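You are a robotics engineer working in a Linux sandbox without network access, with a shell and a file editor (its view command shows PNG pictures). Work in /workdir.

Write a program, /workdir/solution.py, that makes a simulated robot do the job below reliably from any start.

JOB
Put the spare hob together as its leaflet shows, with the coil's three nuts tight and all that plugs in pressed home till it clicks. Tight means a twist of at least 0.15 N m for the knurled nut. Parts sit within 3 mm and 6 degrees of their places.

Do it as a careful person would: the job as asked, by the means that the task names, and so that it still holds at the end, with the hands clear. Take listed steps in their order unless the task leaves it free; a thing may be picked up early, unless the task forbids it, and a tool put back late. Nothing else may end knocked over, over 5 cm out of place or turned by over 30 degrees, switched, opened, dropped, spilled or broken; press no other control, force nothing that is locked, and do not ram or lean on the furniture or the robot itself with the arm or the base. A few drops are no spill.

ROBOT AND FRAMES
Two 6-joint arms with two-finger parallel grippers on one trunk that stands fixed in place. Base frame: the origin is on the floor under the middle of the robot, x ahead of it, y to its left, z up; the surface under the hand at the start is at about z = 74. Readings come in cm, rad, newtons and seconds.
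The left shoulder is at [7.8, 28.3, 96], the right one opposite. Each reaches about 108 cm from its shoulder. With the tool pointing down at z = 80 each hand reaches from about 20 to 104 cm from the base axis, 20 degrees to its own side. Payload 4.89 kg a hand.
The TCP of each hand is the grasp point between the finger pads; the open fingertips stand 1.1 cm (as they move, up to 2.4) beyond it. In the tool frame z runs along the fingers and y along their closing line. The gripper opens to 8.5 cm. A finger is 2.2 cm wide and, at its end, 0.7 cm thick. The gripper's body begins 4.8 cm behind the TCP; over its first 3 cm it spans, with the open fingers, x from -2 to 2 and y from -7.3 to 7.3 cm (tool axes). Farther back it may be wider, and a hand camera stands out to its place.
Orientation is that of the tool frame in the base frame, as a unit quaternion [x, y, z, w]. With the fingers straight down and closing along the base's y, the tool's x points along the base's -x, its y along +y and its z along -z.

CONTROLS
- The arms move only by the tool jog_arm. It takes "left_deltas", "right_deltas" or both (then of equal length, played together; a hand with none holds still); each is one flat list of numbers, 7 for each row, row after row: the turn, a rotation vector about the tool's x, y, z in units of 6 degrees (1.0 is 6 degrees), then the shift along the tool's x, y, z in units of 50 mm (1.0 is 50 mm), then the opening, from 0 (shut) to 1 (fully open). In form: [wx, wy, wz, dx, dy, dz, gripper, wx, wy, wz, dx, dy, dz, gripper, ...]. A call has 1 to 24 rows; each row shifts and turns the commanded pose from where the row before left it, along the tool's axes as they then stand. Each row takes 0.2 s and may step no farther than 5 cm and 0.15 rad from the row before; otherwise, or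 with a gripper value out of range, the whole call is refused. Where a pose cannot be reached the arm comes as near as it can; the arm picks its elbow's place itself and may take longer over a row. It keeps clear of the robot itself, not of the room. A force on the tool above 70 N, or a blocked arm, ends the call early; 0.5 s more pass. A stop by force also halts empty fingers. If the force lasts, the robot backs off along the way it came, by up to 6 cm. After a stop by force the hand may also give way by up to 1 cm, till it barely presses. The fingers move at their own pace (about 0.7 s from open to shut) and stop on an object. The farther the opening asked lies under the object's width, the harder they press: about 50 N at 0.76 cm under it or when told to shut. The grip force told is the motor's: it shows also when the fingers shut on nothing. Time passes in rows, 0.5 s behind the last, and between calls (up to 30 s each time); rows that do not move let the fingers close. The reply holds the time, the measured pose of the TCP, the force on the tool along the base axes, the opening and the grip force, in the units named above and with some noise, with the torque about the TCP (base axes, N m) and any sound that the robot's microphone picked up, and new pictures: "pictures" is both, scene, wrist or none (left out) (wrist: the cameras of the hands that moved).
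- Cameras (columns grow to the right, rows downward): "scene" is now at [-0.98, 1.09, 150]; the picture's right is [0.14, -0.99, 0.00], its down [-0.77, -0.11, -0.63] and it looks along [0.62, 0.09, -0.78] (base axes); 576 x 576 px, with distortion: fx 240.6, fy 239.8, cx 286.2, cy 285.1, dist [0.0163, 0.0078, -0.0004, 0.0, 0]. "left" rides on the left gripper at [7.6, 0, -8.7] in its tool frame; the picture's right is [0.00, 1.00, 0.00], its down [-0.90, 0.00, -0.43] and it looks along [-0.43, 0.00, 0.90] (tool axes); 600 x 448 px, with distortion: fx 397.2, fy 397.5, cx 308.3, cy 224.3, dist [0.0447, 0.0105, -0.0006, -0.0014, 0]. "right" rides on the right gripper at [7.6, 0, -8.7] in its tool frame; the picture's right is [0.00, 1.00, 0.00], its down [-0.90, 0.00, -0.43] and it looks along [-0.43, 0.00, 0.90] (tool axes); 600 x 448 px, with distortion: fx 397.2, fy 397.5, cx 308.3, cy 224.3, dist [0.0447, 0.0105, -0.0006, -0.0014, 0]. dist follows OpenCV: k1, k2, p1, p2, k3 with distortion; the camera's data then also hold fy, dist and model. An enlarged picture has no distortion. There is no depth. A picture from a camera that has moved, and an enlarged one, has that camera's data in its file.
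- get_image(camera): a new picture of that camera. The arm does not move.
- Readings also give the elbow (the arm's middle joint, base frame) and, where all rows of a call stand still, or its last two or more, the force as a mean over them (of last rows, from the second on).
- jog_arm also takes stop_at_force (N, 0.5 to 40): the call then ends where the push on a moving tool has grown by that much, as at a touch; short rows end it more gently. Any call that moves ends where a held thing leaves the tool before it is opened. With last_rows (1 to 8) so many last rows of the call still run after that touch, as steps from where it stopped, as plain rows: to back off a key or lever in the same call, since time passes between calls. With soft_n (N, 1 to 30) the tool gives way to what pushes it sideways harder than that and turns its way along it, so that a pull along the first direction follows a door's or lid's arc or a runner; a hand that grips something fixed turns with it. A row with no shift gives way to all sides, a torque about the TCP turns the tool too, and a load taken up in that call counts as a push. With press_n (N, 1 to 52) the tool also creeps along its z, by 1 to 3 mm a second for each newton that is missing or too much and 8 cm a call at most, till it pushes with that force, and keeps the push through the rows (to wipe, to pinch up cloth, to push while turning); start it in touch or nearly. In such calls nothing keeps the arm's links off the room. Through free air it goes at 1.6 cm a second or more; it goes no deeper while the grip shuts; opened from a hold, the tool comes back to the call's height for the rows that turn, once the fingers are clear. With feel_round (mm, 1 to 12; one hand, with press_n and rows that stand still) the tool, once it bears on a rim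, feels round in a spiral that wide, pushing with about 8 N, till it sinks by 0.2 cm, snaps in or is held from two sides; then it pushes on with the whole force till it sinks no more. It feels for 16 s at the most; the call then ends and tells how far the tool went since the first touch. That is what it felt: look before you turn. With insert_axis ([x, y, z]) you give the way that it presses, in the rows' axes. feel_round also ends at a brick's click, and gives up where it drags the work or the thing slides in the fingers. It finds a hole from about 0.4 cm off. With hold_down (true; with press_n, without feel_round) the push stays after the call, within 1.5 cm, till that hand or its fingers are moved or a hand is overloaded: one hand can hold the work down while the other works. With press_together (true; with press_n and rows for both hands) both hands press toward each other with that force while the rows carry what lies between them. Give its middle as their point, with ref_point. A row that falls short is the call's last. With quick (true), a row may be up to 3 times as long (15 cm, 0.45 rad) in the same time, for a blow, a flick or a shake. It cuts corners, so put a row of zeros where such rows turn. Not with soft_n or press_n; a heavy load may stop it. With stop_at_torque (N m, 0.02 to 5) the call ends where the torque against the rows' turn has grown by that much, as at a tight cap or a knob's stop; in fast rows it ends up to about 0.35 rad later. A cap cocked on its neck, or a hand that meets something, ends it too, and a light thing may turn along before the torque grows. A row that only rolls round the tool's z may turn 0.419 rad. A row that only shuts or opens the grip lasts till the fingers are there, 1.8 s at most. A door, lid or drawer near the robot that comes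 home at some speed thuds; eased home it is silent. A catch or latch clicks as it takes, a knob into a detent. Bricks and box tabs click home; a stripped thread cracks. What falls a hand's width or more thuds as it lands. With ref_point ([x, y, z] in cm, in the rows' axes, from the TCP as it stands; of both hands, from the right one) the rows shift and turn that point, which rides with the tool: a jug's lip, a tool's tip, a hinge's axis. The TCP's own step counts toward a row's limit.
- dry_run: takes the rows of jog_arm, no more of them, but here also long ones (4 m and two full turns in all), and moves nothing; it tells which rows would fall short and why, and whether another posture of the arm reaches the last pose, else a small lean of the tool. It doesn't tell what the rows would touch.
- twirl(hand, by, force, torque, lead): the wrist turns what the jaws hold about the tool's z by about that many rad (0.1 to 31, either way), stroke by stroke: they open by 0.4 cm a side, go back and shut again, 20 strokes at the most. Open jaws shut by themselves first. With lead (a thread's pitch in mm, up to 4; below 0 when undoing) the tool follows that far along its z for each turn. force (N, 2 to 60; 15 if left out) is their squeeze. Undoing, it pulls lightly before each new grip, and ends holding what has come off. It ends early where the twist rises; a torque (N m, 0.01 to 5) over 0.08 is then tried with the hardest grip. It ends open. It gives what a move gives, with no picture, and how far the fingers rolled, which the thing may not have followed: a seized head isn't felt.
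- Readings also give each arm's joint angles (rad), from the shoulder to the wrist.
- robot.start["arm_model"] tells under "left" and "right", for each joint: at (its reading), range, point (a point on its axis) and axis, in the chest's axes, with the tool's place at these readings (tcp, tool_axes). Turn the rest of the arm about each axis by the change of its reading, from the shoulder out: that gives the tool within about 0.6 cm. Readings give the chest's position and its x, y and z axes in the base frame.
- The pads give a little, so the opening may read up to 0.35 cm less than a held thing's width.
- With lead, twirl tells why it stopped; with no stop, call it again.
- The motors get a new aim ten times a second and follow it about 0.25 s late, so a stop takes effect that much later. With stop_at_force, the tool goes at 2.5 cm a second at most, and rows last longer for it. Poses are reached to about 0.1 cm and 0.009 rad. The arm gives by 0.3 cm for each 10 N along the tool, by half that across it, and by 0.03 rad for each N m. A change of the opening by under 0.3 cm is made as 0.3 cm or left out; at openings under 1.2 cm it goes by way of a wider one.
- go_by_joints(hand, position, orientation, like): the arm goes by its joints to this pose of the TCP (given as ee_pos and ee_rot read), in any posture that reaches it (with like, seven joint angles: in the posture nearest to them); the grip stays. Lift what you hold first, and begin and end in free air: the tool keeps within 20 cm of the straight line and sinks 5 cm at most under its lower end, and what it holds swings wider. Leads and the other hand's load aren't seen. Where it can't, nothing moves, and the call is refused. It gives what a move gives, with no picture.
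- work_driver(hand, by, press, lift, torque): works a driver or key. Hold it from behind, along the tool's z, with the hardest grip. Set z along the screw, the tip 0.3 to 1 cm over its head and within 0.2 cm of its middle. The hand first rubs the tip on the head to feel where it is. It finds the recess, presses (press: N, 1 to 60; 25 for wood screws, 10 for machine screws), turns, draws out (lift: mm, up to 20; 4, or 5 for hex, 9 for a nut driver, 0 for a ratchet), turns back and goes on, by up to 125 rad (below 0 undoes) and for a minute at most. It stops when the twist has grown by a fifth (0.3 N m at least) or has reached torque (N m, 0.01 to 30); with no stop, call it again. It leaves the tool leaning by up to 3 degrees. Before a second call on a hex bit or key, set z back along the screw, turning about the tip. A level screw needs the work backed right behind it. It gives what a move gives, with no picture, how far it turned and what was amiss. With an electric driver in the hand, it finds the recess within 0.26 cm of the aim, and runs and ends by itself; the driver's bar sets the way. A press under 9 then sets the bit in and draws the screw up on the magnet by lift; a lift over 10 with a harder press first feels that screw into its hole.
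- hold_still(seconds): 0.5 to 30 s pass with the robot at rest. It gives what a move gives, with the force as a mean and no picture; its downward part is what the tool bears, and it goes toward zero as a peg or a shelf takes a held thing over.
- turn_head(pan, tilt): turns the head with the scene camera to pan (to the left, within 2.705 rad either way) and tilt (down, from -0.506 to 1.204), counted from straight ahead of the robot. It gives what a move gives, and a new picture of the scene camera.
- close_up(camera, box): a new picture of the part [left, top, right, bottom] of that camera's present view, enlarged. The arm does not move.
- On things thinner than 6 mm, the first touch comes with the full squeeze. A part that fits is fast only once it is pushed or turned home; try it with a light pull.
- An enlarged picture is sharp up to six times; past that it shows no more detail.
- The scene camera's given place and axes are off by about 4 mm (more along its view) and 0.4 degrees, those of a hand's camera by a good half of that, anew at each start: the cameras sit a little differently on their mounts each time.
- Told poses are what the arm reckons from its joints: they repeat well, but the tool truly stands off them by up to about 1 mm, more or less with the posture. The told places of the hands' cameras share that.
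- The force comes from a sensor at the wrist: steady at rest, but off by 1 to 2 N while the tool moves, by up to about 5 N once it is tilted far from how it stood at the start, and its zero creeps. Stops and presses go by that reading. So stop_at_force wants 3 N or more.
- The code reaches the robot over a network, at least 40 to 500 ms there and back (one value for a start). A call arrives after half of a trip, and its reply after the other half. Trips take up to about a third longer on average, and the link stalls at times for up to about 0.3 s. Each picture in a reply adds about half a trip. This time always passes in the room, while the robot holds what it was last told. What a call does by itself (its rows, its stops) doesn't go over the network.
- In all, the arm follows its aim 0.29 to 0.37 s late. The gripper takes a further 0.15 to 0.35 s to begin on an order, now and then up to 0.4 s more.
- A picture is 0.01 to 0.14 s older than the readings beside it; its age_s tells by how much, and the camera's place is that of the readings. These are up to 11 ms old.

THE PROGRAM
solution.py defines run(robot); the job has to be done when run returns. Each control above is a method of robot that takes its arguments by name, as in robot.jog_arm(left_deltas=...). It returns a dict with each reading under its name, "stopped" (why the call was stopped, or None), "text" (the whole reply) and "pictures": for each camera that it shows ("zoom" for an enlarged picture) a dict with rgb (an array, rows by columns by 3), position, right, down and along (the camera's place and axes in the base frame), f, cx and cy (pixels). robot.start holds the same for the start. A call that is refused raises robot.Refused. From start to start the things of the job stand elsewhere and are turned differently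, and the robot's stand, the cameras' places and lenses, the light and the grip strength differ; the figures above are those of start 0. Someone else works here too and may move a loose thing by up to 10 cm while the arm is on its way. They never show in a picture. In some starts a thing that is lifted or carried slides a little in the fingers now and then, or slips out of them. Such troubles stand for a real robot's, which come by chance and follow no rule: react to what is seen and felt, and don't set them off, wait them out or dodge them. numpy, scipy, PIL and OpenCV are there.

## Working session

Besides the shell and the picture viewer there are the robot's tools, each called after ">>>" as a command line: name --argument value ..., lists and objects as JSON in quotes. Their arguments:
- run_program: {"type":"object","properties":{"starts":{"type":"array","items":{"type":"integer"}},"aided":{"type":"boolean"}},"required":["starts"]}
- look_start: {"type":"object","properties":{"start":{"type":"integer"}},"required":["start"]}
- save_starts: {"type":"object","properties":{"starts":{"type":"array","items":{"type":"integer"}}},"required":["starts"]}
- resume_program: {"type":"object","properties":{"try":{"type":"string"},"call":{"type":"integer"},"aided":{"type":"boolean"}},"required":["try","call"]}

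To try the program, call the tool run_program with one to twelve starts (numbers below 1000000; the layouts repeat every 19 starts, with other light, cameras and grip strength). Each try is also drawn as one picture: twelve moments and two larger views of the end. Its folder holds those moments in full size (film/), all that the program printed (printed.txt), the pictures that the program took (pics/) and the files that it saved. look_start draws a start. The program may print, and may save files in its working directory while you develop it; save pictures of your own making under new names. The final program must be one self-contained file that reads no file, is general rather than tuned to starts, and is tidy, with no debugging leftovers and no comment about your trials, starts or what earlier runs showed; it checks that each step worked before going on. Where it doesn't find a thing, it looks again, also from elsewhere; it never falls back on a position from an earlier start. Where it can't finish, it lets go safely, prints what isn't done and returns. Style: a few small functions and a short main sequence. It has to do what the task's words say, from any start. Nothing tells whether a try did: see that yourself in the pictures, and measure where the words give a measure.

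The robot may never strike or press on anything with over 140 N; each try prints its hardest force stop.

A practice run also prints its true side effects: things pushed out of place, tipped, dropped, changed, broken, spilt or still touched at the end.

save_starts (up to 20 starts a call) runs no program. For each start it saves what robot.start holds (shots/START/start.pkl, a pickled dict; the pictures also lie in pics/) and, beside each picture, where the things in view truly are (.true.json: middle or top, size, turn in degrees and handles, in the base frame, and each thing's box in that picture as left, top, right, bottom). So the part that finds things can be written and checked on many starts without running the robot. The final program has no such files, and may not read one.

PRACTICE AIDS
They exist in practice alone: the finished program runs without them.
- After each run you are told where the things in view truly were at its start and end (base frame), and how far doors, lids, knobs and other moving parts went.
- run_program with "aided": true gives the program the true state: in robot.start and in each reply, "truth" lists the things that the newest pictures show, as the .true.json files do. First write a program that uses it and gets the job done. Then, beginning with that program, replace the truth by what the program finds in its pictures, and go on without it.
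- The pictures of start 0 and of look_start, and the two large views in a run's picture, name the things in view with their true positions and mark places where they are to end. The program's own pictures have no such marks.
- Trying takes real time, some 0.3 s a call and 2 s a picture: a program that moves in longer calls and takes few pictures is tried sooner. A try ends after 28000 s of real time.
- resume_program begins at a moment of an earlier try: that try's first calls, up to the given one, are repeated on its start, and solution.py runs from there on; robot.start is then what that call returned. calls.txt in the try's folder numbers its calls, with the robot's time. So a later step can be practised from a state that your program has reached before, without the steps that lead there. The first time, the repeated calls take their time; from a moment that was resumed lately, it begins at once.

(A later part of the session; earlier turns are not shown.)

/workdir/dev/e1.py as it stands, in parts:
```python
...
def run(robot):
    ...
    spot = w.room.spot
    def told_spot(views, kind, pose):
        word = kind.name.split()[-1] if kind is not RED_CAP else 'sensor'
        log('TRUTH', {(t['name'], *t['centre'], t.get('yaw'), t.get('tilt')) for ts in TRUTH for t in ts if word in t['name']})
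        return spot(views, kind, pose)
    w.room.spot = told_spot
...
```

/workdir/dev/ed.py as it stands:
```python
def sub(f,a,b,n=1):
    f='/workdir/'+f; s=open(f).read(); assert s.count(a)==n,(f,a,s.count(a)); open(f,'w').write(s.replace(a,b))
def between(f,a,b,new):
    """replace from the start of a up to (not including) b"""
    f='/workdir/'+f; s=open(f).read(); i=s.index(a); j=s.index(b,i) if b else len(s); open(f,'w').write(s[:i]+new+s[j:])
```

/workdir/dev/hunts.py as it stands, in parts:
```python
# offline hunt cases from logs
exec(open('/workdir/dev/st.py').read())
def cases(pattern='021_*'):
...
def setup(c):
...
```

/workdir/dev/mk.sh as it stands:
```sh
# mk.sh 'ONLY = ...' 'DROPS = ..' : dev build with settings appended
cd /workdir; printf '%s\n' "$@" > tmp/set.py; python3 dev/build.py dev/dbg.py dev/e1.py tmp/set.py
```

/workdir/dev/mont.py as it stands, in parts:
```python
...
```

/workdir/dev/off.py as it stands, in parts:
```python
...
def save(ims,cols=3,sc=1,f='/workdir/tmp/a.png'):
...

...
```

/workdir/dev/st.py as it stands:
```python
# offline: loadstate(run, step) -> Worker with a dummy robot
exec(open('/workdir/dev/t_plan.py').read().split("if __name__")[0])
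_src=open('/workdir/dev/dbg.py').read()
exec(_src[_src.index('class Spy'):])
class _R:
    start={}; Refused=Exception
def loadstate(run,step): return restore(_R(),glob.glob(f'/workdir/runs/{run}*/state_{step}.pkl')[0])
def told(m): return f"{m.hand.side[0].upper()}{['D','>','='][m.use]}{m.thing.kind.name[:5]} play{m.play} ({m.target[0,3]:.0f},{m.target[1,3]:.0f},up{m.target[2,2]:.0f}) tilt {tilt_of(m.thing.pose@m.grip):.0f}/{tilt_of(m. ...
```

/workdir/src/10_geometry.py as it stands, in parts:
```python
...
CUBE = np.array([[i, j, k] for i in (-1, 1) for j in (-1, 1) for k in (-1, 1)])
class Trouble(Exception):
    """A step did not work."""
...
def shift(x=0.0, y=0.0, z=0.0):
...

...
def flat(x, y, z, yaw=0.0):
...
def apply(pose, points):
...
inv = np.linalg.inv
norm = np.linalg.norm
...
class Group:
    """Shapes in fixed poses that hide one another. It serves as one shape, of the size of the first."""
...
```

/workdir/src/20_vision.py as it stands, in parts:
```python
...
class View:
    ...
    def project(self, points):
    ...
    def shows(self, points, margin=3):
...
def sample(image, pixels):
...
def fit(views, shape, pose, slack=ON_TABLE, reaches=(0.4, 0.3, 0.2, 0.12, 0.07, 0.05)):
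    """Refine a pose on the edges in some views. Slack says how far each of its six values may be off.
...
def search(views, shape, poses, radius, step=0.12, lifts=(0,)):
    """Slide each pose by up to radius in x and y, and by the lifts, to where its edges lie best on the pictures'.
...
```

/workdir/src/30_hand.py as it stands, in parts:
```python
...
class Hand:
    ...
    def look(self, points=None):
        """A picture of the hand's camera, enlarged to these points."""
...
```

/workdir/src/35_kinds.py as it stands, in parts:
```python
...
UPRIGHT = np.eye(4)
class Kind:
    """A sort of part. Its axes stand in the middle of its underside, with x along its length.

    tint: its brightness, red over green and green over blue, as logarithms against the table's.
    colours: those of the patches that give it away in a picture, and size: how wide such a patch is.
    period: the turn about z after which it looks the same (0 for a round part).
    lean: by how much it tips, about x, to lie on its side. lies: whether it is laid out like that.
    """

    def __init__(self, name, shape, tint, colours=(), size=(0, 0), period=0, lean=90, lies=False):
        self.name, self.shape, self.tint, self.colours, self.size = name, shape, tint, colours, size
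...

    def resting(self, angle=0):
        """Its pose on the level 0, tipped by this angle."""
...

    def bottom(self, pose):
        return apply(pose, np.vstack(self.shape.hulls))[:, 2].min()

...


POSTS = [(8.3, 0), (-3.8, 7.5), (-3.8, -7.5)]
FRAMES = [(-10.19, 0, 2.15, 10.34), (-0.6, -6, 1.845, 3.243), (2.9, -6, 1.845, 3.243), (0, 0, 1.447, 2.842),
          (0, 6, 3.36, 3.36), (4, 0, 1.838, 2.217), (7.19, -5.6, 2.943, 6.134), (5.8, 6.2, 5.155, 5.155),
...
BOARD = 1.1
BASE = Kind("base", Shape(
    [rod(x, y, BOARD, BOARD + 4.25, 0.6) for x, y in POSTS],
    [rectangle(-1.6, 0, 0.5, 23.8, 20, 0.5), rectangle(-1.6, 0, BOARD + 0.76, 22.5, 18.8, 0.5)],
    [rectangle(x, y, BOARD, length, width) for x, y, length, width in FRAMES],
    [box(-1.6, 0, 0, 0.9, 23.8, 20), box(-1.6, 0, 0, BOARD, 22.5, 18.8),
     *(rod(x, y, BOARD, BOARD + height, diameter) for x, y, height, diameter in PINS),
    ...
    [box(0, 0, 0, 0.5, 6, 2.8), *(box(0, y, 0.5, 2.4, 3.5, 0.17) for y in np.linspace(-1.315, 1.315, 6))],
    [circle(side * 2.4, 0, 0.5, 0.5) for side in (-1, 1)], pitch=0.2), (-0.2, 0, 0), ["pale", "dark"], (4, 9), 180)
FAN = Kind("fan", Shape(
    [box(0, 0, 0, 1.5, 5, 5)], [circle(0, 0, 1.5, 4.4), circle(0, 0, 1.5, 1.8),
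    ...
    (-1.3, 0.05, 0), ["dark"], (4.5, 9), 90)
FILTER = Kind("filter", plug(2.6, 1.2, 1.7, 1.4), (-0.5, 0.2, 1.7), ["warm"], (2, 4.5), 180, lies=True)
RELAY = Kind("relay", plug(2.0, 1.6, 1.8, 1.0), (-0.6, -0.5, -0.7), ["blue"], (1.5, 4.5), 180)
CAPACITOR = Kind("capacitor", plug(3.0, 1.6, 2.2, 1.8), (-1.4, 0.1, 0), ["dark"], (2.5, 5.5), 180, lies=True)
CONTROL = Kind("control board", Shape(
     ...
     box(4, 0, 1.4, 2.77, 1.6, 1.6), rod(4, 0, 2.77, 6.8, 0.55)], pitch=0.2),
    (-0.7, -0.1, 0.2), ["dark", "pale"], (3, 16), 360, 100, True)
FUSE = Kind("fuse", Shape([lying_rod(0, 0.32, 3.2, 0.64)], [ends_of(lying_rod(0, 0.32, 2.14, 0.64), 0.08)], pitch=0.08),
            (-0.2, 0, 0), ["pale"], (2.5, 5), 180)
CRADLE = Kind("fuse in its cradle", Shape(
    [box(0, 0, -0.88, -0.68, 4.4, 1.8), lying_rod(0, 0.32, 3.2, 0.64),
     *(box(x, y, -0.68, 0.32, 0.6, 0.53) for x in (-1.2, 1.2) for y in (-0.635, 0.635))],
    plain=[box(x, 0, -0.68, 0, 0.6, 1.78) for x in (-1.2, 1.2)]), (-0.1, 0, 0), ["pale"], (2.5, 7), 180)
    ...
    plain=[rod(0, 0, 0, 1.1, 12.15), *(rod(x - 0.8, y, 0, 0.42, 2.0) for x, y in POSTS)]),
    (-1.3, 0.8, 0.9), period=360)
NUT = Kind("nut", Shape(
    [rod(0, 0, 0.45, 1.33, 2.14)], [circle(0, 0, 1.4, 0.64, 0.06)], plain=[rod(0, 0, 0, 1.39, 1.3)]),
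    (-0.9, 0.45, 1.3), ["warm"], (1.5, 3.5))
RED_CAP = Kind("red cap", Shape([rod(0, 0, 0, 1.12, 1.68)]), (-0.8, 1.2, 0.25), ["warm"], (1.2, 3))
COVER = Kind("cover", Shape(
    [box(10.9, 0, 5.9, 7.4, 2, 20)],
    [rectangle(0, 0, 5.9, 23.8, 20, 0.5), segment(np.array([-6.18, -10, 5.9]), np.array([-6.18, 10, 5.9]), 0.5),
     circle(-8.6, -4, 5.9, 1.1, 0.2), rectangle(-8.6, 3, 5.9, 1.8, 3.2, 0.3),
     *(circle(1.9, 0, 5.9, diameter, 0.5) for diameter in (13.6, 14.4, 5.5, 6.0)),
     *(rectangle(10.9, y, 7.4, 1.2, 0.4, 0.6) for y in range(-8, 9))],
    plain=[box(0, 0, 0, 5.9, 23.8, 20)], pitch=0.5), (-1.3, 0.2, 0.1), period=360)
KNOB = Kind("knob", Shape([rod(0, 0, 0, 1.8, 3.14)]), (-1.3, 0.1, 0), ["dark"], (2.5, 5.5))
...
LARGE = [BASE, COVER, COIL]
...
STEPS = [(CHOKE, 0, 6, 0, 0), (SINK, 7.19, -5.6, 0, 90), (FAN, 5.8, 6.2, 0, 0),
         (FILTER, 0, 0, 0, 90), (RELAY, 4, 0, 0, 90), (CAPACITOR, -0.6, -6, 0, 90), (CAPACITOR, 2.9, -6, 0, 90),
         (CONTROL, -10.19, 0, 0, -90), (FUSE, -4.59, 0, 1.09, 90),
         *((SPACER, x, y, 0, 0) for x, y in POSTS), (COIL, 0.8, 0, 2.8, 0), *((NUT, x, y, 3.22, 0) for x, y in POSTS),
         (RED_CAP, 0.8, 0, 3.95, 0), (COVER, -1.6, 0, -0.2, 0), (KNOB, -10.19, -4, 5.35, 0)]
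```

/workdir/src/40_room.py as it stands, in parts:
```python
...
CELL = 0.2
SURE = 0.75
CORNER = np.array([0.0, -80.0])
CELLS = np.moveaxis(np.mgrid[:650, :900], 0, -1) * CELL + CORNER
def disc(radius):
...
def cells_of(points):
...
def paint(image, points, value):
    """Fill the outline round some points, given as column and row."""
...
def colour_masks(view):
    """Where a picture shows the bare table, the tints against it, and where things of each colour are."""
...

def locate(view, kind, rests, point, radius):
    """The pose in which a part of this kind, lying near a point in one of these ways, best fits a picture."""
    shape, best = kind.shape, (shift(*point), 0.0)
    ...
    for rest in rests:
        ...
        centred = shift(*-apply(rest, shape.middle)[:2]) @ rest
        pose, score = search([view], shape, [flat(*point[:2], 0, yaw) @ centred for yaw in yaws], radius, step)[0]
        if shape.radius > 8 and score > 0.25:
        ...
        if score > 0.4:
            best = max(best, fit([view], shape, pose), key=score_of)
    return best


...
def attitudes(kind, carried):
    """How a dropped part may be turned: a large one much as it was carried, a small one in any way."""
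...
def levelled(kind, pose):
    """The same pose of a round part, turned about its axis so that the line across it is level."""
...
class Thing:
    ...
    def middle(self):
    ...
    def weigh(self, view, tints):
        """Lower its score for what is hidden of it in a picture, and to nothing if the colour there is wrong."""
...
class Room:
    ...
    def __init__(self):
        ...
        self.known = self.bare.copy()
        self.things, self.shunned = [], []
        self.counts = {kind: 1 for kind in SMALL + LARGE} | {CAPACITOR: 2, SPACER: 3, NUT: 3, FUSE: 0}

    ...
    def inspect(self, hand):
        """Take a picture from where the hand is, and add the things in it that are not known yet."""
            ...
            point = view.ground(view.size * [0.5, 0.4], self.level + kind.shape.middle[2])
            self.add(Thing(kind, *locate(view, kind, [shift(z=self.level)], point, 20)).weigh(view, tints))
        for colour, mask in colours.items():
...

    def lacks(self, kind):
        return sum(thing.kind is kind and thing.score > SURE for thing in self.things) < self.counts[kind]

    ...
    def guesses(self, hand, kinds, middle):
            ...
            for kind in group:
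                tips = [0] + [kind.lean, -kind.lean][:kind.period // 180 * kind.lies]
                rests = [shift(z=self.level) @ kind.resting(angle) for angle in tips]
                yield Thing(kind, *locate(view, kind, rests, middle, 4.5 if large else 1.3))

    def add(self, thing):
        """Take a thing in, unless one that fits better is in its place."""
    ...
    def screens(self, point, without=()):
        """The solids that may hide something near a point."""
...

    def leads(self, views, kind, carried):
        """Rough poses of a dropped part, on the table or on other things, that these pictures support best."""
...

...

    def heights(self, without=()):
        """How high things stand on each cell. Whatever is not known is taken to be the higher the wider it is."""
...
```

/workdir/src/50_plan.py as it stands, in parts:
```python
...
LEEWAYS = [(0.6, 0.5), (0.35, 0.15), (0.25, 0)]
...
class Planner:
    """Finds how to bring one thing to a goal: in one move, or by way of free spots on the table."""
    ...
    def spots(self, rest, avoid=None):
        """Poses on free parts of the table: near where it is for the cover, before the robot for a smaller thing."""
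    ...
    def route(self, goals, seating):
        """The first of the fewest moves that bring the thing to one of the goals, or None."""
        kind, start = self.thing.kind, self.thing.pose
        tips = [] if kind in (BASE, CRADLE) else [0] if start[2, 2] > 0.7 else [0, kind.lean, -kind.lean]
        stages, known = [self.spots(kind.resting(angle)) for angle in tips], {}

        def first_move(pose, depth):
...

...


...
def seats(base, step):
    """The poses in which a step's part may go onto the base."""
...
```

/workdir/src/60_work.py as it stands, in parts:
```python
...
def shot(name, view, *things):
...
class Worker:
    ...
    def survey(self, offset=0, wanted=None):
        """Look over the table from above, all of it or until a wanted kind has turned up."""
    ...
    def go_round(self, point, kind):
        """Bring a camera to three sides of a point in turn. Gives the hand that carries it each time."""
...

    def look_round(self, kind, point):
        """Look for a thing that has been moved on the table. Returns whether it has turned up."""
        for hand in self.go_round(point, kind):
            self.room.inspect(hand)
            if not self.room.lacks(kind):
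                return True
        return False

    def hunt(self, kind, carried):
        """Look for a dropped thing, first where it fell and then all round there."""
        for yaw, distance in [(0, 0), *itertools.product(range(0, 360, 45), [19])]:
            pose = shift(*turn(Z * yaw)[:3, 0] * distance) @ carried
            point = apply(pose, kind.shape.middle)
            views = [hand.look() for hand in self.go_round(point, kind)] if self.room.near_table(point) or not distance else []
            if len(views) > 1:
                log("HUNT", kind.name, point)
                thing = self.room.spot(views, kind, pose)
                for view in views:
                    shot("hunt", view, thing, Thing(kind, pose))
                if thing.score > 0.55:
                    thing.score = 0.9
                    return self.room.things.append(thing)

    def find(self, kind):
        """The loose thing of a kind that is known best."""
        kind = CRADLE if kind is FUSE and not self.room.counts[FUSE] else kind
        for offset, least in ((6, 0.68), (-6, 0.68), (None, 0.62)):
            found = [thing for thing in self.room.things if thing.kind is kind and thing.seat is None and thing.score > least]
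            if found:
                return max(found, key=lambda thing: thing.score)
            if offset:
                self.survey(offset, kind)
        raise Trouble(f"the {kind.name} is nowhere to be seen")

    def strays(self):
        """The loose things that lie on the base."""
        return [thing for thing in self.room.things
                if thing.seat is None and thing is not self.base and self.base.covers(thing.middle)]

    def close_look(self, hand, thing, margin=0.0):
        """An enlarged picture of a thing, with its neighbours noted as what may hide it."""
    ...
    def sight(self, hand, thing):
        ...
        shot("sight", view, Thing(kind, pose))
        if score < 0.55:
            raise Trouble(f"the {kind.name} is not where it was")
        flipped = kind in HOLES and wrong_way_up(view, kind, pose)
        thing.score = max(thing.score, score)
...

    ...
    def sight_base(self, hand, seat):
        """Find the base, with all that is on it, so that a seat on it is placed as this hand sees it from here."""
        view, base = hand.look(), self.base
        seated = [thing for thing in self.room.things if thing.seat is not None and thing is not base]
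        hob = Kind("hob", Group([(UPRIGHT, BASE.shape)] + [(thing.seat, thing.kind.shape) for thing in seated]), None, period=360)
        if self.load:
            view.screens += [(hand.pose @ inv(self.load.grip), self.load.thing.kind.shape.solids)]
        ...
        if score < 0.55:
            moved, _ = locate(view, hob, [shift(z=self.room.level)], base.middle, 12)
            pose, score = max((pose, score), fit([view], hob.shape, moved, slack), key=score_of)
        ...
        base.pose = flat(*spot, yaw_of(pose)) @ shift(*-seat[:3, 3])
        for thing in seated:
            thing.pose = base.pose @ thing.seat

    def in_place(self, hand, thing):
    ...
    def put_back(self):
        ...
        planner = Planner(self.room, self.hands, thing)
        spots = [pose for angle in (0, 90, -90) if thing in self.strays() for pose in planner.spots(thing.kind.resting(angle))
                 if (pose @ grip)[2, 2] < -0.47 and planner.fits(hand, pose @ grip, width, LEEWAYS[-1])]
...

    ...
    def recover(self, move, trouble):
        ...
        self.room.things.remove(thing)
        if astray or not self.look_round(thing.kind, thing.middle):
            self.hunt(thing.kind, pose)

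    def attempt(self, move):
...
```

View /workdir/tmp/a.jpg

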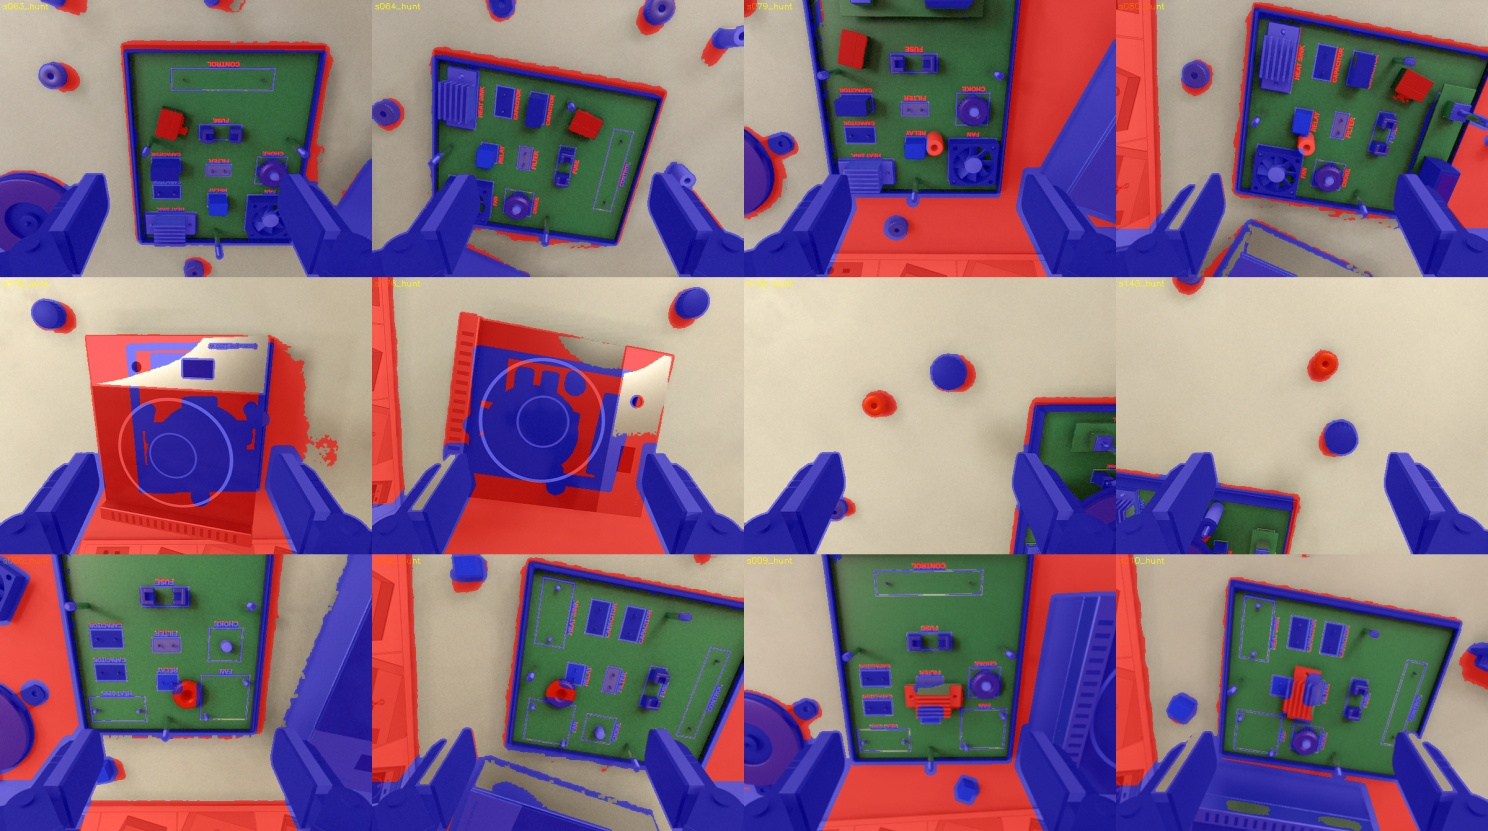

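```bash
cd /workdir && cat > tmp/e.py <<'EOF'
import sys; sys.path.insert(0,'/workdir/dev')
from ed import *
K='src/35_kinds.py'; R='src/40_room.py'; W='src/60_work.py'; P='src/50_plan.py'
between(K,"    lean: by how much it tips","    def bottom(self",'''    tips: the turns, from upright, in which it may lie after a fall. It may be laid out in the first few, too (laid).
    """

    def __init__(self, name, shape, tint, colours=(), size=(0, 0), period=0, tips=(X * 90,), laid=0):
        self.name, self.shape, self.tint, self.colours, self.size = name, shape, tint, colours, size
        self.period, self.tips, self.laid = period, tips, laid

    def rests(self, count=None):
        """Its poses on the level 0: upright, and tipped in so many ways."""
        return [shift(z=-self.bottom(pose)) @ pose for pose in (UPRIGHT, *map(turn, self.tips[:count]))]

''')
sub(K,'''(-0.2, 0, 0), ["pale", "dark"], (4, 9), 180)''','''
    (-0.2, 0, 0), ["pale", "dark"], (4, 9), 180, (X * 90, X * 180))''')
sub(K,'pitch=0.2), \n','pitch=0.2),\n')
sub(K,'(2, 4.5), 180, lies=True)','(2, 4.5), 180, (X * 90, Y * 90), 1)')
sub(K,'["blue"], (1.5, 4.5), 180)','["blue"], (1.5, 4.5), 180, (X * 90, Y * 90))')
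sub(K,'(2.5, 5.5), 180, lies=True)','(2.5, 5.5), 180, (X * 90, Y * 90), 1)')
sub(K,'360, 100, True)','360, (X * 100, X * -100), 2)')
sub(K,'["pale"], (2.5, 5), 180)','["pale"], (2.5, 5), 180, ())')
sub(K,'["warm"], (1.5, 3.5))','["warm"], (1.5, 3.5), 0, (X * 90, X * 180))')
sub(K,'(-1.3, 0.8, 0.9), period=360)','(-1.3, 0.8, 0.9), period=360, tips=())')
sub(K,'(-1.3, 0.2, 0.1), period=360)','(-1.3, 0.2, 0.1), period=360, tips=())')
sub(R,'''                tips = [0] + [kind.lean, -kind.lean][:kind.period // 180 * kind.lies]
                rests = [shift(z=self.level) @ kind.resting(angle) for angle in tips]
''','''                rests = [shift(z=self.level) @ rest for rest in kind.rests(None if kind in self.dropped else kind.laid)]
''')
sub(R,"self.things, self.shunned = [], []","self.things, self.shunned, self.dropped = [], [], set()")
sub(R,'''    def lacks(self, kind):
        return sum(thing.kind is kind and thing.score > SURE for''','''    def lacks(self, kind, least=SURE):
        return sum(thing.kind is kind and thing.score > least for''')
between(R,"    def leads(self","    def heights(self",'''    def novelties(self, views, base):
        """The places on the circuit board where these pictures show something that is neither board nor a known part."""
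        x, y = np.mgrid[-12.4:9.3:0.1, -8.9:9:0.1]
        points, odd = apply(base.pose, np.dstack([x, y, 0 * x + BOARD + 0.05])), 0
        sockets = np.any([(abs(x - u) < length / 2) & (abs(y - v) < width / 2) for u, v, length, width in SOCKETS], 0)
        for view in views:
            tints = sample(np.float32(colour_masks(view)[1]), view.project(points))
            view.screens += [(thing.pose, thing.kind.shape.solids) for thing in self.things]
            shown = cv2.erode(np.uint8(view.shows(points.reshape(-1, 3)).reshape(x.shape) & ~sockets), disc(2))
            odd = odd + cv2.morphologyEx(shown & (tints[..., 1] > -0.25), cv2.MORPH_OPEN, disc(2))
        odd = cv2.GaussianBlur(np.float32(odd), (0, 0), 7)
        peaks = (odd == cv2.dilate(odd, disc(25))) & (odd > 0.2)
        log("novel", [(*p[:2].round(1).tolist(), round(float(o), 2)) for p, o in zip(points[peaks], odd[peaks])])
        return points[peaks][np.argsort(-odd[peaks])[:3]]

    def leads(self, views, kind, carried, point, reach):
        """Rough poses of a dropped part near a point, borne by other things, that these pictures support best."""
        shape, heights, found, leads = kind.shape, np.float32(self.heights()), [], []
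        turns = [attitude @ shift(*-shape.middle) for attitude in attitudes(kind, carried)]
        top = min(heights[norm(CELLS - point[:2], axis=2) < reach + shape.radius].max(), self.level + 6)
        for z in np.arange(self.level + 1.8, top + shape.middle[2] + 1.2, 2.1):
            found += search(views, shape, [shift(*point[:2], z) @ pose for pose in turns], reach,
                            np.clip(shape.radius / 15, 0.12, 0.3), np.arange(-0.9, 1, 0.3))
        under, beside = cv2.erode(heights, disc(1)), cv2.dilate(heights, disc(3))
        for pose, _ in sorted(found, key=score_of, reverse=True):
            points = apply(pose, shape.skin)
            borne = (points[:, 2] < beside[cells_of(points)] + 0.6).any()
            sunk = kind is not COVER and (points[:, 2] < under[cells_of(points)] - 0.5).mean() > 0.12
            if borne and not sunk and sum(norm(apply(other - pose, shape.middle)) < 1 for other in leads) < 8:
                leads.append(pose)
        return leads[:24]

    def spot(self, views, kind, carried, point, reach):
        """The best fit of a part that fell on the base near a point. Lying flat on the board is the likeliest."""
        fits = [fit(views, kind.shape, lead, np.array([1, 1, 1, 15, 15, 15]))
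                for lead in self.leads(views, kind, carried, point, reach)]
        if reach < 5:
            rests = [shift(z=self.level + BOARD) @ rest for rest in kind.rests()]
            pose, score = locate(views, kind, rests, point, reach)
            fits.append((pose, 1.08 * score))
        log("spotted", [(round(float(s), 2), *apply(p, kind.shape.middle).round(1).tolist(), round(p[2, 2], 1).item()) for p, s in fits[-1:] + sorted(fits, key=score_of, reverse=True)[:6:2]])
        pose, score = max(fits, key=score_of, default=(carried, 0))
        return Thing(kind, levelled(kind, pose), score)

''')
sub(R,'''def locate(view, kind, rests, point, radius):
    """The pose in which a part of this kind, lying near a point in one of these ways, best fits a picture."""''','''def locate(views, kind, rests, point, radius):
    """The pose in which a part of this kind, lying near a point in one of these ways, best fits some pictures."""''')
sub(R,"search([view], shape, [flat(","search(views, shape, [flat(",2)
sub(R,"fit([view], shape, pose), key","fit(views, shape, pose), key")
sub(R,"locate(view, kind, [shift","locate([view], kind, [shift")
sub(R,"locate(view, kind, rests, middle","locate([view], kind, rests, middle")
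sub(W,"locate(view, hob","locate([view], hob")
between(K,"FRAMES = [","PINS = ",'''SOCKETS = [(-0.6, -6, 1.845, 3.243), (2.9, -6, 1.845, 3.243), (0, 0, 1.447, 2.842), (4, 0, 1.838, 2.217),
           (-4.59, 0, 1.73, 4.54)]
FRAMES = [(-10.19, 0, 2.15, 10.34), (0, 6, 3.36, 3.36), (7.19, -5.6, 2.943, 6.134), (5.8, 6.2, 5.155, 5.155), *SOCKETS]
''')
sub(P,'''        tips = [] if kind in (BASE, CRADLE) else [0] if start[2, 2] > 0.7 else [0, kind.lean, -kind.lean]
        stages, known = [self.spots(kind.resting(angle)) for angle in tips], {}
''','''        rests = [] if kind in (BASE, CRADLE) else [UPRIGHT] if start[2, 2] > 0.7 else kind.rests()
        stages, known = [self.spots(rest) for rest in rests], {}
''')
sub(W,"for angle in (0, 90, -90) if thing in self.strays() for pose in planner.spots(thing.kind.resting(angle))","for rest in thing.kind.rests() if thing in self.strays() for pose in planner.spots(rest)")
EOF
python3 tmp/e.py; cat > tmp/th.py <<'EOF'
exec(open('/workdir/dev/hunts.py').read())
def log(*a): print('   ',*a)
C=[c for c in cases() if c['first']]
for k in map(int,sys.argv[1:]):
    room,views,kind,carried,tr=setup(C[k]); print(k,C[k]['run'],kind.name,tr and tr[1:],flush=True); t0=time.process_time()
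    base=next(t for t in room.things if t.kind is BASE)
    hob=Group([(t.seat,t.kind.shape) for t in sorted(room.things,key=lambda t:t is not base) if t.seat is not None])
    for v in views:
        p,s=fit([v],hob,base.pose,np.array([1,1,.3,.4,.4,3]))
        if s>.5: v.pose=base.pose@inv(p)@v.pose
    keep=[list(v.screens) for v in views]
    places=[(p,1+kind.shape.radius/2) for p in room.novelties(views,base)] if kind not in LARGE else []
    for v,s in zip(views,keep): v.screens=s+room.screens(carried[:3,3])
    for p,reach in places+[(apply(carried,kind.shape.middle),6)]:
        t=room.spot(views,kind,carried,p,reach)
        if t.score>.55: break
    print('    =>',t.middle.round(1),round(t.score,2),round(time.process_time()-t0),'s',flush=True)
EOF
(python3 tmp/th.py 1 2 4 9 10 11 12 14 15 > tmp/p1.txt 2>&1 & python3 tmp/th.py 21 22 26 28 29 30 34 35 39 43 44 51 > tmp/p2.txt 2>&1; wait; cat tmp/p1.txt tmp/p2.txt | cut -c1-200)
```

```text
1 021_start32 capacitor (72.8, 7.8, 75.9, -15.0, 90)
    novel [(66.2, 4.4, 1.0), (66.9, 13.4, 1.3), (72.7, 13.2, 0.53), (72.8, 7.7, 2.54), (76.6, 19.2, 1.08), (77.4, 12.9, 0.45), (80.1, 7.6, 0.23), (81.2, 13.6, 0.42), (81.5, 19.4, 0.59), (84.0, 8.0, 0.
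    spotted [(0.89, 72.8, 7.8, 75.9, 0.0), (0.89, 72.8, 7.8, 75.9, 0.0), (0.83, 72.8, 7.8, 75.9, 0.0), (0.83, 72.8, 7.8, 75.9, -0.0)]
    => [72.8  7.8 75.9] 0.89 30 s
2 021_start32 spacer (81.9, 15.2, 76.5, -157.0, 0)
    novel [(72.4, 7.3, 2.55), (76.7, 18.9, 0.73), (80.0, 7.7, 0.91), (80.3, 4.2, 0.93), (82.1, 15.3, 1.87), (84.0, 7.8, 0.88), (88.0, 9.1, 0.36)]
    spotted [(0.53, 73.4, 9.1, 75.9, 0.0), (0.59, 73.6, 7.5, 75.6, 0.3), (0.53, 73.7, 7.7, 75.8, 0.0), (0.53, 73.6, 7.5, 76.0, 0.6)]
    => [73.6  7.5 75.6] 0.59 8 s
4 021_start32 spacer (71.2, 13.1, 76.5, 38.0, 0)
    novel [(71.4, 13.3, 2.16), (73.0, 7.6, 2.54), (76.6, 19.3, 1.09), (77.4, 12.9, 0.43), (81.2, 13.6, 0.46), (81.4, 19.5, 0.42), (84.0, 8.1, 0.79)]
    spotted [(0.58, 72.8, 7.5, 75.9, 0.0), (0.59, 72.8, 7.4, 76.5, 0.4), (0.57, 72.2, 8.3, 76.8, 0.1), (0.57, 72.2, 8.3, 76.8, -0.1)]
    => [72.8  7.4 76.5] 0.59 8 s
9 021_start32 nut (81.5, 13.7, 79.2, -151.0, 45)
    novel [(70.8, 13.5, 2.23), (72.4, 7.6, 2.39), (75.6, 19.4, 0.95), (80.5, 21.2, 0.85), (83.0, 4.4, 0.9), (87.9, 9.5, 0.4), (87.9, 15.9, 1.5)]
    spotted [(0.65, 72.5, 8.6, 76.2, 0.0), (0.65, 72.5, 8.6, 76.2, 0.0), (0.55, 73.5, 9.1, 76.1, 0.2), (0.54, 73.2, 8.3, 76.5, -0.2)]
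    => [72.5  8.6 76.2] 0.65 10 s
10 021_start33 choke (78.7, 20.4, 75.8, 68.0, 0)
    novel [(61.8, 18.3, 0.85), (67.0, 9.3, 0.97), (67.6, 18.2, 0.23), (71.3, 9.3, 0.95), (71.4, 24.2, 1.1), (74.6, 9.3, 0.95), (76.3, 24.4, 0.76), (78.7, 20.6, 2.74), (78.9, 12.7, 1.04)]
    spotted [(0.85, 78.5, 20.4, 75.9, 1.0), (0.85, 78.5, 20.4, 75.9, 1.0), (0.79, 78.5, 20.4, 75.9, 1.0), (0.78, 78.5, 20.4, 75.9, 1.0)]
    => [78.5 20.4 75.9] 0.85 5 s
11 021_start33 capacitor (66.1, 11.5, 76.2, 90.0, 0)
    novel [(61.1, 9.3, 0.91), (61.8, 18.3, 1.35), (66.2, 11.3, 2.07), (67.6, 18.1, 0.54), (71.6, 23.9, 0.52), (72.3, 18.0, 0.63), (76.1, 18.4, 0.36), (78.8, 13.1, 0.8)]
    spotted [(0.89, 66.1, 11.5, 76.2, 1.0), (0.89, 66.1, 11.5, 76.2, 1.0), (0.66, 66.2, 11.6, 76.1, 1.0), (0.62, 66.3, 11.4, 76.3, -0.1)]
    => [66.1 11.5 76.2] 0.89 27 s
12 021_start33 control board (77.5, 18.5, 80.5, -77.0, 5)
    novel [(62.0, 18.6, 0.88), (67.1, 9.3, 0.96), (67.7, 18.2, 0.43), (71.6, 24.0, 0.76), (74.8, 12.4, 0.88), (75.6, 27.1, 0.85), (76.1, 21.5, 1.18), (78.1, 16.1, 0.63), (78.6, 12.1, 0.92), (82.9, 14.
    spotted [(0.42, 80.4, 20.8, 76.3, -0.2), (0.61, 77.3, 18.5, 80.6, 1.0), (0.49, 76.9, 18.2, 80.5, 1.0), (0.47, 80.4, 20.3, 78.7, 0.9)]
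    => [77.3 18.5 80.6] 0.61 208 s
14 021_start34 fan (88.0, 23.7, 76.5, 91.0, 15)
    novel [(71.2, 18.4, 0.38), (76.0, 9.4, 1.82), (80.6, 9.4, 0.95), (80.8, 24.0, 0.37), (83.9, 9.4, 0.95), (84.0, 9.4, 0.95), (84.8, 15.7, 0.98), (88.3, 23.6, 2.96), (92.1, 14.2, 0.52)]
    spotted [(0.55, 87.9, 23.6, 75.8, 1.0), (0.91, 88.0, 23.6, 76.5, 1.0), (0.91, 88.0, 23.6, 76.5, 1.0), (0.91, 88.0, 23.6, 76.5, 1.0)]
    => [88.  23.6 76.5] 0.91 20 s
15 021_start34 filter (87.9, 17.6, 75.9, -91.0, 0)
    novel [(71.3, 18.5, 0.77), (76.9, 9.5, 0.82), (77.0, 18.1, 0.23), (80.7, 9.5, 0.95), (80.9, 23.9, 0.4), (84.0, 9.5, 0.95), (84.1, 9.5, 0.95), (87.9, 12.3, 0.91), (88.2, 17.0, 1.62), (92.2, 9.6, 0.
    spotted [(0.99, 88.0, 17.6, 75.9, 1.0), (0.99, 88.0, 17.6, 75.9, 1.0), (0.92, 88.0, 17.6, 76.0, 1.0), (0.92, 88.0, 17.6, 76.0, 1.0)]
    => [88.  17.6 75.9] 0.99 21 s
21 021_start35 heat sink (70.1, 13.6, 76.6, 90.0, 16)
    novel [(56.8, 13.4, 1.33), (61.0, 4.4, 1.0), (62.7, 13.1, 0.36), (66.6, 4.4, 0.95), (66.6, 19.3, 0.96), (70.5, 15.5, 2.68), (74.0, 8.1, 0.97)]
    spotted [(0.66, 69.9, 13.7, 76.3, 1.0), (0.66, 69.9, 13.7, 76.3, 1.0), (0.5, 70.4, 13.6, 77.1, -1.0), (0.48, 70.2, 14.9, 76.6, -0.9)]
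    => [69.9 13.7 76.3] 0.66 45 s
22 021_start35 filter (67.5, 13.4, 75.7, -92.0, 90)
    novel [(57.2, 4.4, 1.02), (57.4, 13.4, 1.18), (66.2, 22.2, 0.26), (66.5, 4.4, 1.04), (66.9, 13.5, 1.67), (70.4, 20.1, 1.03), (71.3, 15.7, 2.69), (74.5, 8.0, 0.98), (77.8, 4.5, 0.71), (77.7, 20.9, 
    spotted [(0.58, 72.0, 15.1, 76.4, 0.0), (0.61, 70.7, 14.8, 77.2, 0.9), (0.6, 72.6, 14.2, 76.9, 0.6), (0.59, 72.1, 13.9, 75.7, 0.3)]
    => [70.7 14.8 77.2] 0.61 14 s
26 021_start35 red cap None
    novel [(60.1, 13.5, 0.34), (62.6, 4.3, 1.29), (65.0, 7.3, 0.72), (65.2, 19.0, 0.89), (71.0, 21.4, 1.54), (74.8, 4.4, 1.12), (78.2, 15.7, 1.75)]
    spotted [(0.46, 76.9, 14.8, 75.7, 1.0), (0.54, 77.0, 15.1, 75.4, 0.8), (0.52, 77.0, 15.2, 75.4, 0.8), (0.5, 78.2, 15.2, 76.2, 0.3)]
    spotted [(0.53, 71.2, 22.0, 75.9, 0.0), (0.59, 71.2, 19.8, 78.5, 0.2), (0.57, 72.4, 19.8, 79.1, 0.6), (0.57, 72.4, 19.8, 79.1, 0.6)]
    => [71.2 19.8 78.5] 0.59 12 s
28 021_start36 heat sink (73.1, 19.8, 77.1, 88.0, 2)
    novel [(61.9, 28.4, 1.37), (67.7, 28.2, 0.37), (71.5, 34.0, 0.88), (72.4, 28.2, 0.56), (73.9, 19.4, 2.32), (76.2, 28.4, 0.62), (76.4, 34.5, 0.59), (76.5, 34.5, 0.59), (79.1, 22.8, 1.19)]
    spotted [(0.6, 73.9, 20.2, 76.5, 0.0), (0.61, 73.0, 20.3, 77.4, -1.0), (0.6, 73.9, 20.2, 76.5, 0.0), (0.59, 73.9, 19.7, 78.3, 0.0)]
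    => [73.  20.3 77.4] 0.61 77 s
29 021_start36 fan (57.6, 27.1, 75.2, 91.0, 11)
    novel [(61.2, 19.4, 0.94), (61.8, 28.4, 1.45), (67.7, 28.2, 0.57), (71.6, 34.1, 0.98), (72.4, 28.2, 0.69), (75.1, 23.4, 0.45), (76.2, 28.5, 0.6), (76.3, 19.4, 1.05), (76.4, 34.5, 0.76), (79.0, 22.
    spotted [(0.45, 59.5, 27.7, 77.6, 0.0), (0.49, 62.7, 30.4, 76.9, 0.5), (0.45, 59.5, 27.7, 77.6, 0.0), (0.44, 62.7, 29.8, 76.9, 0.5)]
    spotted [(0.52, 78.7, 19.2, 77.6, 0.0), (0.68, 77.3, 19.1, 79.0, -0.0), (0.65, 77.7, 19.1, 78.5, -0.0), (0.63, 78.5, 19.1, 78.7, -0.0)]
    => [77.3 19.1 79. ] 0.68 29 s
30 021_start36 filter (67.6, 33.0, 75.9, -91.0, 180)
    novel [(61.3, 19.4, 1.0), (61.3, 19.5, 1.0), (61.3, 19.6, 1.0), (61.3, 19.7, 1.0), (61.3, 19.8, 1.0), (61.3, 19.9, 1.0), (61.3, 20.0, 1.0), (61.3, 20.1, 1.0), (61.3, 20.2, 1.0), (61.3, 20.3, 1.0),
    spotted [(0.95, 67.7, 33.0, 75.9, 1.0), (0.95, 67.7, 33.0, 75.9, 1.0), (0.89, 67.7, 33.1, 76.0, 1.0), (0.88, 67.7, 33.1, 76.0, 1.0)]
    => [67.7 33.  75.9] 0.95 17 s
34 021_start36 nut (66.1, 33.2, 75.8, 25.0, 0)
    novel [(65.1, 19.6, 0.97), (66.4, 33.4, 2.04), (67.1, 28.3, 1.13), (70.9, 22.4, 0.6), (71.6, 33.8, 0.68), (76.1, 35.6, 0.51), (82.9, 30.5, 0.77)]
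    spotted [(0.67, 66.1, 33.3, 76.0, 1.0), (0.73, 66.1, 33.3, 76.4, -0.9), (0.7, 66.1, 33.3, 76.2, 1.0), (0.69, 66.1, 33.3, 76.2, 1.0)]
    => [66.1 33.3 76.4] 0.73 10 s
35 021_start36 red cap None
    novel [(61.2, 19.6, 0.5), (66.4, 21.6, 2.0), (67.7, 28.5, 0.38), (71.2, 23.4, 0.77), (72.6, 37.4, 0.67), (76.3, 19.7, 0.56), (79.0, 22.4, 0.41)]
    spotted [(0.77, 66.4, 21.5, 75.9, 0.0), (0.77, 66.4, 21.5, 75.9, 0.0), (0.7, 66.4, 21.6, 75.9, 1.0), (0.7, 66.4, 21.6, 75.9, 1.0)]
    => [66.4 21.5 75.9] 0.77 7 s
39 021_start56 choke (85.8, 12.1, 76.2, -154.0, 18)
    novel [(68.8, 11.5, 0.38), (74.5, 11.1, 0.22), (78.3, 17.1, 0.72), (83.2, 17.7, 0.44), (85.8, 5.4, 0.79), (86.1, 13.0, 2.34)]
    spotted [(0.61, 85.7, 12.3, 75.9, 1.0), (0.86, 85.6, 12.2, 76.3, 1.0), (0.86, 85.6, 12.2, 76.3, 1.0), (0.86, 85.6, 12.2, 76.3, 1.0)]
    => [85.6 12.2 76.3] 0.86 6 s
43 021_start56 filter (78.2, 17.9, 75.9, -92.0, 0)
    novel [(68.3, 2.7, 1.57), (68.6, 11.1, 1.39), (78.2, 18.0, 1.97), (78.5, 2.9, 0.92), (83.2, 12.2, 0.29), (83.3, 18.0, 0.48), (85.9, 7.2, 0.39)]
    spotted [(0.95, 78.3, 17.9, 75.9, 1.0), (0.95, 78.3, 17.9, 75.9, 1.0), (0.9, 78.3, 17.9, 75.9, 1.0), (0.9, 78.3, 17.9, 75.9, 1.0)]
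    => [78.3 17.9 75.9] 0.95 22 s
44 021_start56 spacer (72.9, 18.6, 75.9, -88.0, 90)
    novel [(68.5, 2.8, 0.87), (68.4, 9.6, 0.28), (68.4, 9.7, 0.28), (68.4, 9.8, 0.28), (68.4, 9.9, 0.28), (68.3, 10.0, 0.28), (68.3, 10.1, 0.28), (68.3, 10.2, 0.28), (68.3, 10.3, 0.28), (68.3, 10.4, 0
    spotted [(0.98, 73.0, 18.7, 75.9, 0.0), (0.98, 73.0, 18.7, 75.9, 0.0), (0.92, 73.0, 18.7, 75.9, -0.0), (0.91, 73.0, 18.7, 75.9, 0.0)]
    => [73.  18.7 75.9] 0.98 8 s
51 021_start56 red cap None
    novel [(70.4, 4.0, 2.11), (74.9, 12.0, 0.49), (78.3, 5.4, 0.52), (86.1, 7.0, 0.21)]
    spotted [(0.96, 70.3, 4.3, 75.9, 0.0), (0.96, 70.3, 4.3, 75.9, 0.0), (0.88, 70.3, 4.3, 75.9, -0.0), (0.59, 70.3, 4.4, 75.8, 0.9)]
    => [70.3  4.3 75.9] 0.96 6 s
```

```bash
cd /workdir && cat > tmp/e.py <<'EOF'
import sys; sys.path.insert(0,'/workdir/dev')
from ed import *
K='src/35_kinds.py'; R='src/40_room.py'; W='src/60_work.py'; P='src/50_plan.py'
sub(R,'''        odd = cv2.GaussianBlur(np.float32(odd), (0, 0), 7)
        peaks = (odd == cv2.dilate(odd, disc(25))) & (odd > 0.2)
''','''        odd = cv2.GaussianBlur(np.float32(odd), (0, 0), 7, borderType=cv2.BORDER_CONSTANT)
        peaks = (odd == cv2.dilate(odd, disc(25))) & (odd > 0.35 * len(views))
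''')
sub(R,'''    def novelties(self, views, base):''','''    def hob(self):
        """The base with all that has been put on it, as one kind of thing."""
        parts = sorted((thing for thing in self.things if thing.seat is not None), key=lambda thing: thing.kind is not BASE)
        return Kind("hob", Group([(thing.seat, thing.kind.shape) for thing in parts]), None, period=360)

    def novelties(self, views, base):''')
between(R,"    def spot(self","    def heights(self",'''    def spot(self, views, kind, carried, point, reach):
        """The best fits of a part that fell on the base near a point. Lying flat on the board is the likeliest."""
        fits = [fit(views, kind.shape, lead, np.array([1, 1, 1, 15, 15, 15]))
                for lead in self.leads(views, kind, carried, point, reach)]
        if kind not in LARGE:
            pose, score = locate(views, kind, [shift(z=self.level + BOARD) @ rest for rest in kind.rests()], point, reach)
            fits.append((pose, 1.1 * score))
        log("spotted", [(round(float(s), 2), *apply(p, kind.shape.middle).round(1).tolist(), round(p[2, 2], 1).item()) for p, s in fits[-1:] + sorted(fits, key=score_of, reverse=True)[:6:2]])
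        things = [Thing(kind, levelled(kind, pose), score) for pose, score in fits if score > 0.5]
        return [thing for thing in things
                if all(norm(other.middle - thing.middle) > 0.9 for other in self.things if other.seat is not None)]

''')
between(W,"    def look_round(self","    def find(self",'''    def look_round(self, kind, point):
        """Look for a thing that has been moved on the table."""
        for hand in self.go_round(point, kind):
            self.room.inspect(hand)
            if not self.room.lacks(kind):
                return

    def look_at_base(self, hand, *close):
        """A picture and enlarged parts of it, with the camera's place set right by how the base is seen."""
        views = [hand.look(), *map(hand.look, close)]
        pose, score = fit(views[:1], self.room.hob().shape, self.base.pose, np.array([1, 1, 0.3, 0.4, 0.4, 3]))
        for view in views * (score > 0.5):
            view.pose = self.base.pose @ inv(pose) @ view.pose
        return views

    def look_on_base(self, kind, carried, point, reach):
        """Take a dropped thing in if it is seen near a point of the base."""
        corners = np.r_[point[:2], self.room.level + 3] + CUBE * np.r_[[reach + kind.shape.radius] * 2, 1.5]
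        pairs = [self.look_at_base(hand, corners) for hand in self.go_round(point, kind)]
        for view in itertools.chain(*pairs):
            view.screens += self.room.screens(point)
        log("HUNT", kind.name, point, reach)
        things = self.room.spot([close for _, close in pairs], kind, carried, point, reach) if len(pairs) > 1 else []
        tinted = [(wide, colour_masks(wide)[1]) for wide, _ in pairs]
        for thing in things:
            thing.score = sorted(copy.copy(thing).weigh(*seen).score for seen in tinted)[len(tinted) // 2]
        thing = max(things, key=lambda thing: thing.score, default=Thing(kind, carried, 0))
        log("best", thing.score, thing.middle, thing.pose[2, 2])
        for view in itertools.chain(*pairs):
            shot("hunt", view, thing, Thing(kind, carried))
        if thing.score > 0.55:
            self.room.things = [other for other in self.room.things if other.kind is not kind or other.score > SURE]
            self.room.things.append(Thing(kind, thing.pose, 0.9))

    def hunt(self, kind, carried):
        """Look for a dropped thing: round where it fell, where something new shows on the base, then everywhere."""
        point, room = apply(carried, kind.shape.middle), self.room
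        near_base = norm((point - self.base.middle)[:2]) < 22 + kind.shape.radius
        room.dropped.add(kind)
        self.look_round(kind, point)
        if room.lacks(kind) and near_base and kind not in LARGE:
            views = [self.look_at_base(hand)[0] for hand in self.go_round(self.base.middle, BASE)]
            for view in views:
                shot("novel", view, Thing(kind, carried))
            for place in room.novelties(views, self.base) if views else ():
                if room.lacks(kind):
                    self.look_on_base(kind, carried, place, 1 + kind.shape.radius / 2)
        if room.lacks(kind, 0.68) and kind not in LARGE:
            self.survey(0, kind)
        if room.lacks(kind, 0.68 + 0.07 * (kind in LARGE)) and near_base:
            self.look_on_base(kind, carried, point, 6)

''')
sub(W,'''        seated = [thing for thing in self.room.things if thing.seat is not None and thing is not base]
        hob = Kind("hob", Group([(UPRIGHT, BASE.shape)] + [(thing.seat, thing.kind.shape) for thing in seated]), None, period=360)
''','')
sub(W,"view, base = hand.look(), self.base","view, base, hob = hand.look(), self.base, self.room.hob()")
sub(W,'''        for thing in seated:
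            thing.pose = base.pose @ thing.seat
''','''        for thing in self.room.things:
            thing.pose = thing.pose if thing.seat is None else base.pose @ thing.seat
''')
sub(W,'''        if astray or not self.look_round(thing.kind, thing.middle):
            self.hunt(thing.kind, pose)
''','''        if not astray:
            self.look_round(thing.kind, thing.middle)
        if thing.kind is not BASE and (astray or self.room.lacks(thing.kind, 0.68)):
            self.hunt(thing.kind, pose)
''')
sub(W,'''        if score < 0.55:
            raise Trouble(f"the {kind.name} is not where it was")
''','''        if kind in self.room.dropped and kind not in LARGE:
            level = self.room.level + BOARD * (thing in self.strays())
            other, rival = locate([view], kind, [shift(z=level) @ rest for rest in kind.rests()], thing.middle, 1.0)
            log("rival", rival, other[2, 2], pose[2, 2])
            if rival > max(score + 0.06, 0.55):
                thing.pose = other
                return False
        if score < 0.55:
            raise Trouble(f"the {kind.name} is not where it was")
''')
sub('dev/e1.py',"def told_spot(views, kind, pose):","def told_spot(views, kind, *more):")
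sub('dev/e1.py',"return spot(views, kind, pose)","return spot(views, kind, *more)")
EOF
python3 tmp/e.py; cat > tmp/tg.py <<'EOF'
# fraction of random poses on the board that have a grip
exec(open('/workdir/dev/st.py').read())
rng=np.random.default_rng(0); run=sys.argv[1]; tot=[0,0]; ims=[]
for step in map(int,sys.argv[2:]):
    w=loadstate(run,step); room=w.room; kind=STEPS[step][0]; t0=time.process_time()
    old=next(t for t in room.things if t.seat is None and t.kind in (kind,CRADLE if kind is FUSE else kind)); room.things.remove(old)
    H=room.heights(); res=[]; im=cv2.applyColorMap(np.uint8(np.clip((H-74)*32,0,255)),cv2.COLORMAP_BONE)
    while len(res)<30:
        rests=kind.rests(); r=0 if rng.random()<.55 else rng.integers(len(rests))
        pose=w.base.pose@flat(rng.uniform(-12,9),rng.uniform(-9,9),BOARD,rng.uniform(0,360))@shift(*-apply(rests[r],kind.shape.middle)[:2])@rests[r]
        pts=apply(pose,kind.shape.skin)
        if H[cells_of(pts)].max()>75.15: continue
        t=Thing(kind,pose); room.things.append(t)
        P=Planner(room,w.hands,t); m=P.route(seats(w.base.pose,STEPS[step]),True)
        res.append('-' if not m else str([l[0] for l in LEEWAYS].index(m.play))); room.things.remove(t)
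        paint(im,(pts[:,1::-1]-CORNER[::-1])/CELL,(0,0,255) if not m else (0,200,0))
    i,j=cells_of(w.base.middle); ims.append(cv2.resize(im[i-65:i+65,j-55:j+55][::-1,::-1],None,fx=2,fy=2))
    print(step,kind.name,''.join(sorted(res)),round(time.process_time()-t0),flush=True)
save(ims,5,1,f'/workdir/tmp/g{sys.argv[2]}.png')
EOF
(python3 tmp/tg.py 018_start23 0 1 3 4 6 > tmp/p1.txt 2>&1 & python3 tmp/tg.py 018_start23 8 9 11 13 16 > tmp/p2.txt 2>&1; wait; cat tmp/p1.txt tmp/p2.txt | cut -c1-200)
```

```text
0 choke -01111111111111111111111111112 2
1 heat sink ------------------000001111222 3
3 filter --0000000000001111111111222222 1
4 relay ----00000011111111111111122222 1
6 capacitor ------000000001111111222222222 1
8 fuse -------------------01111122222 1
9 spacer ---000000000111111111111112222 2
11 spacer -00000000111111111111111112222 1
13 nut ----------00011111111111111222 2
16 red cap -------------------11111112222 3
```

```bash
cd /workdir && sed -i 's/^rng=np.random/exec(os.environ.get("X",""))\nrng=np.random/' tmp/tg.py && export X='LEEWAYS.append((0.15,-0.1))' && (python3 tmp/tg.py 018_start23 0 1 3 4 6 > tmp/p1.txt 2>&1 & python3 tmp/tg.py 018_start23 8 9 11 13 16 > tmp/p2.txt 2>&1; wait; cat tmp/p1.txt tmp/p2.txt | cut -c1-200); python3 dev/mont.py tmp/m.jpg 1 1.2 tmp/g0.png tmp/g8.png
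```

```text
0 choke -01111111111111111111111111123 2
1 heat sink ------------------000001111222 5
3 filter -00000000000011111111122222233 1
4 relay ---000001111111111111122223333 1
6 capacitor --0000000011111122222222233333 1
8 fuse ------------------011111222223 2
9 spacer -00000001111111111111122223333 2
11 spacer 000000011111111111111222233333 1
13 nut ----------00011111111111111222 2
16 red cap --------------1111111222233333 4
```

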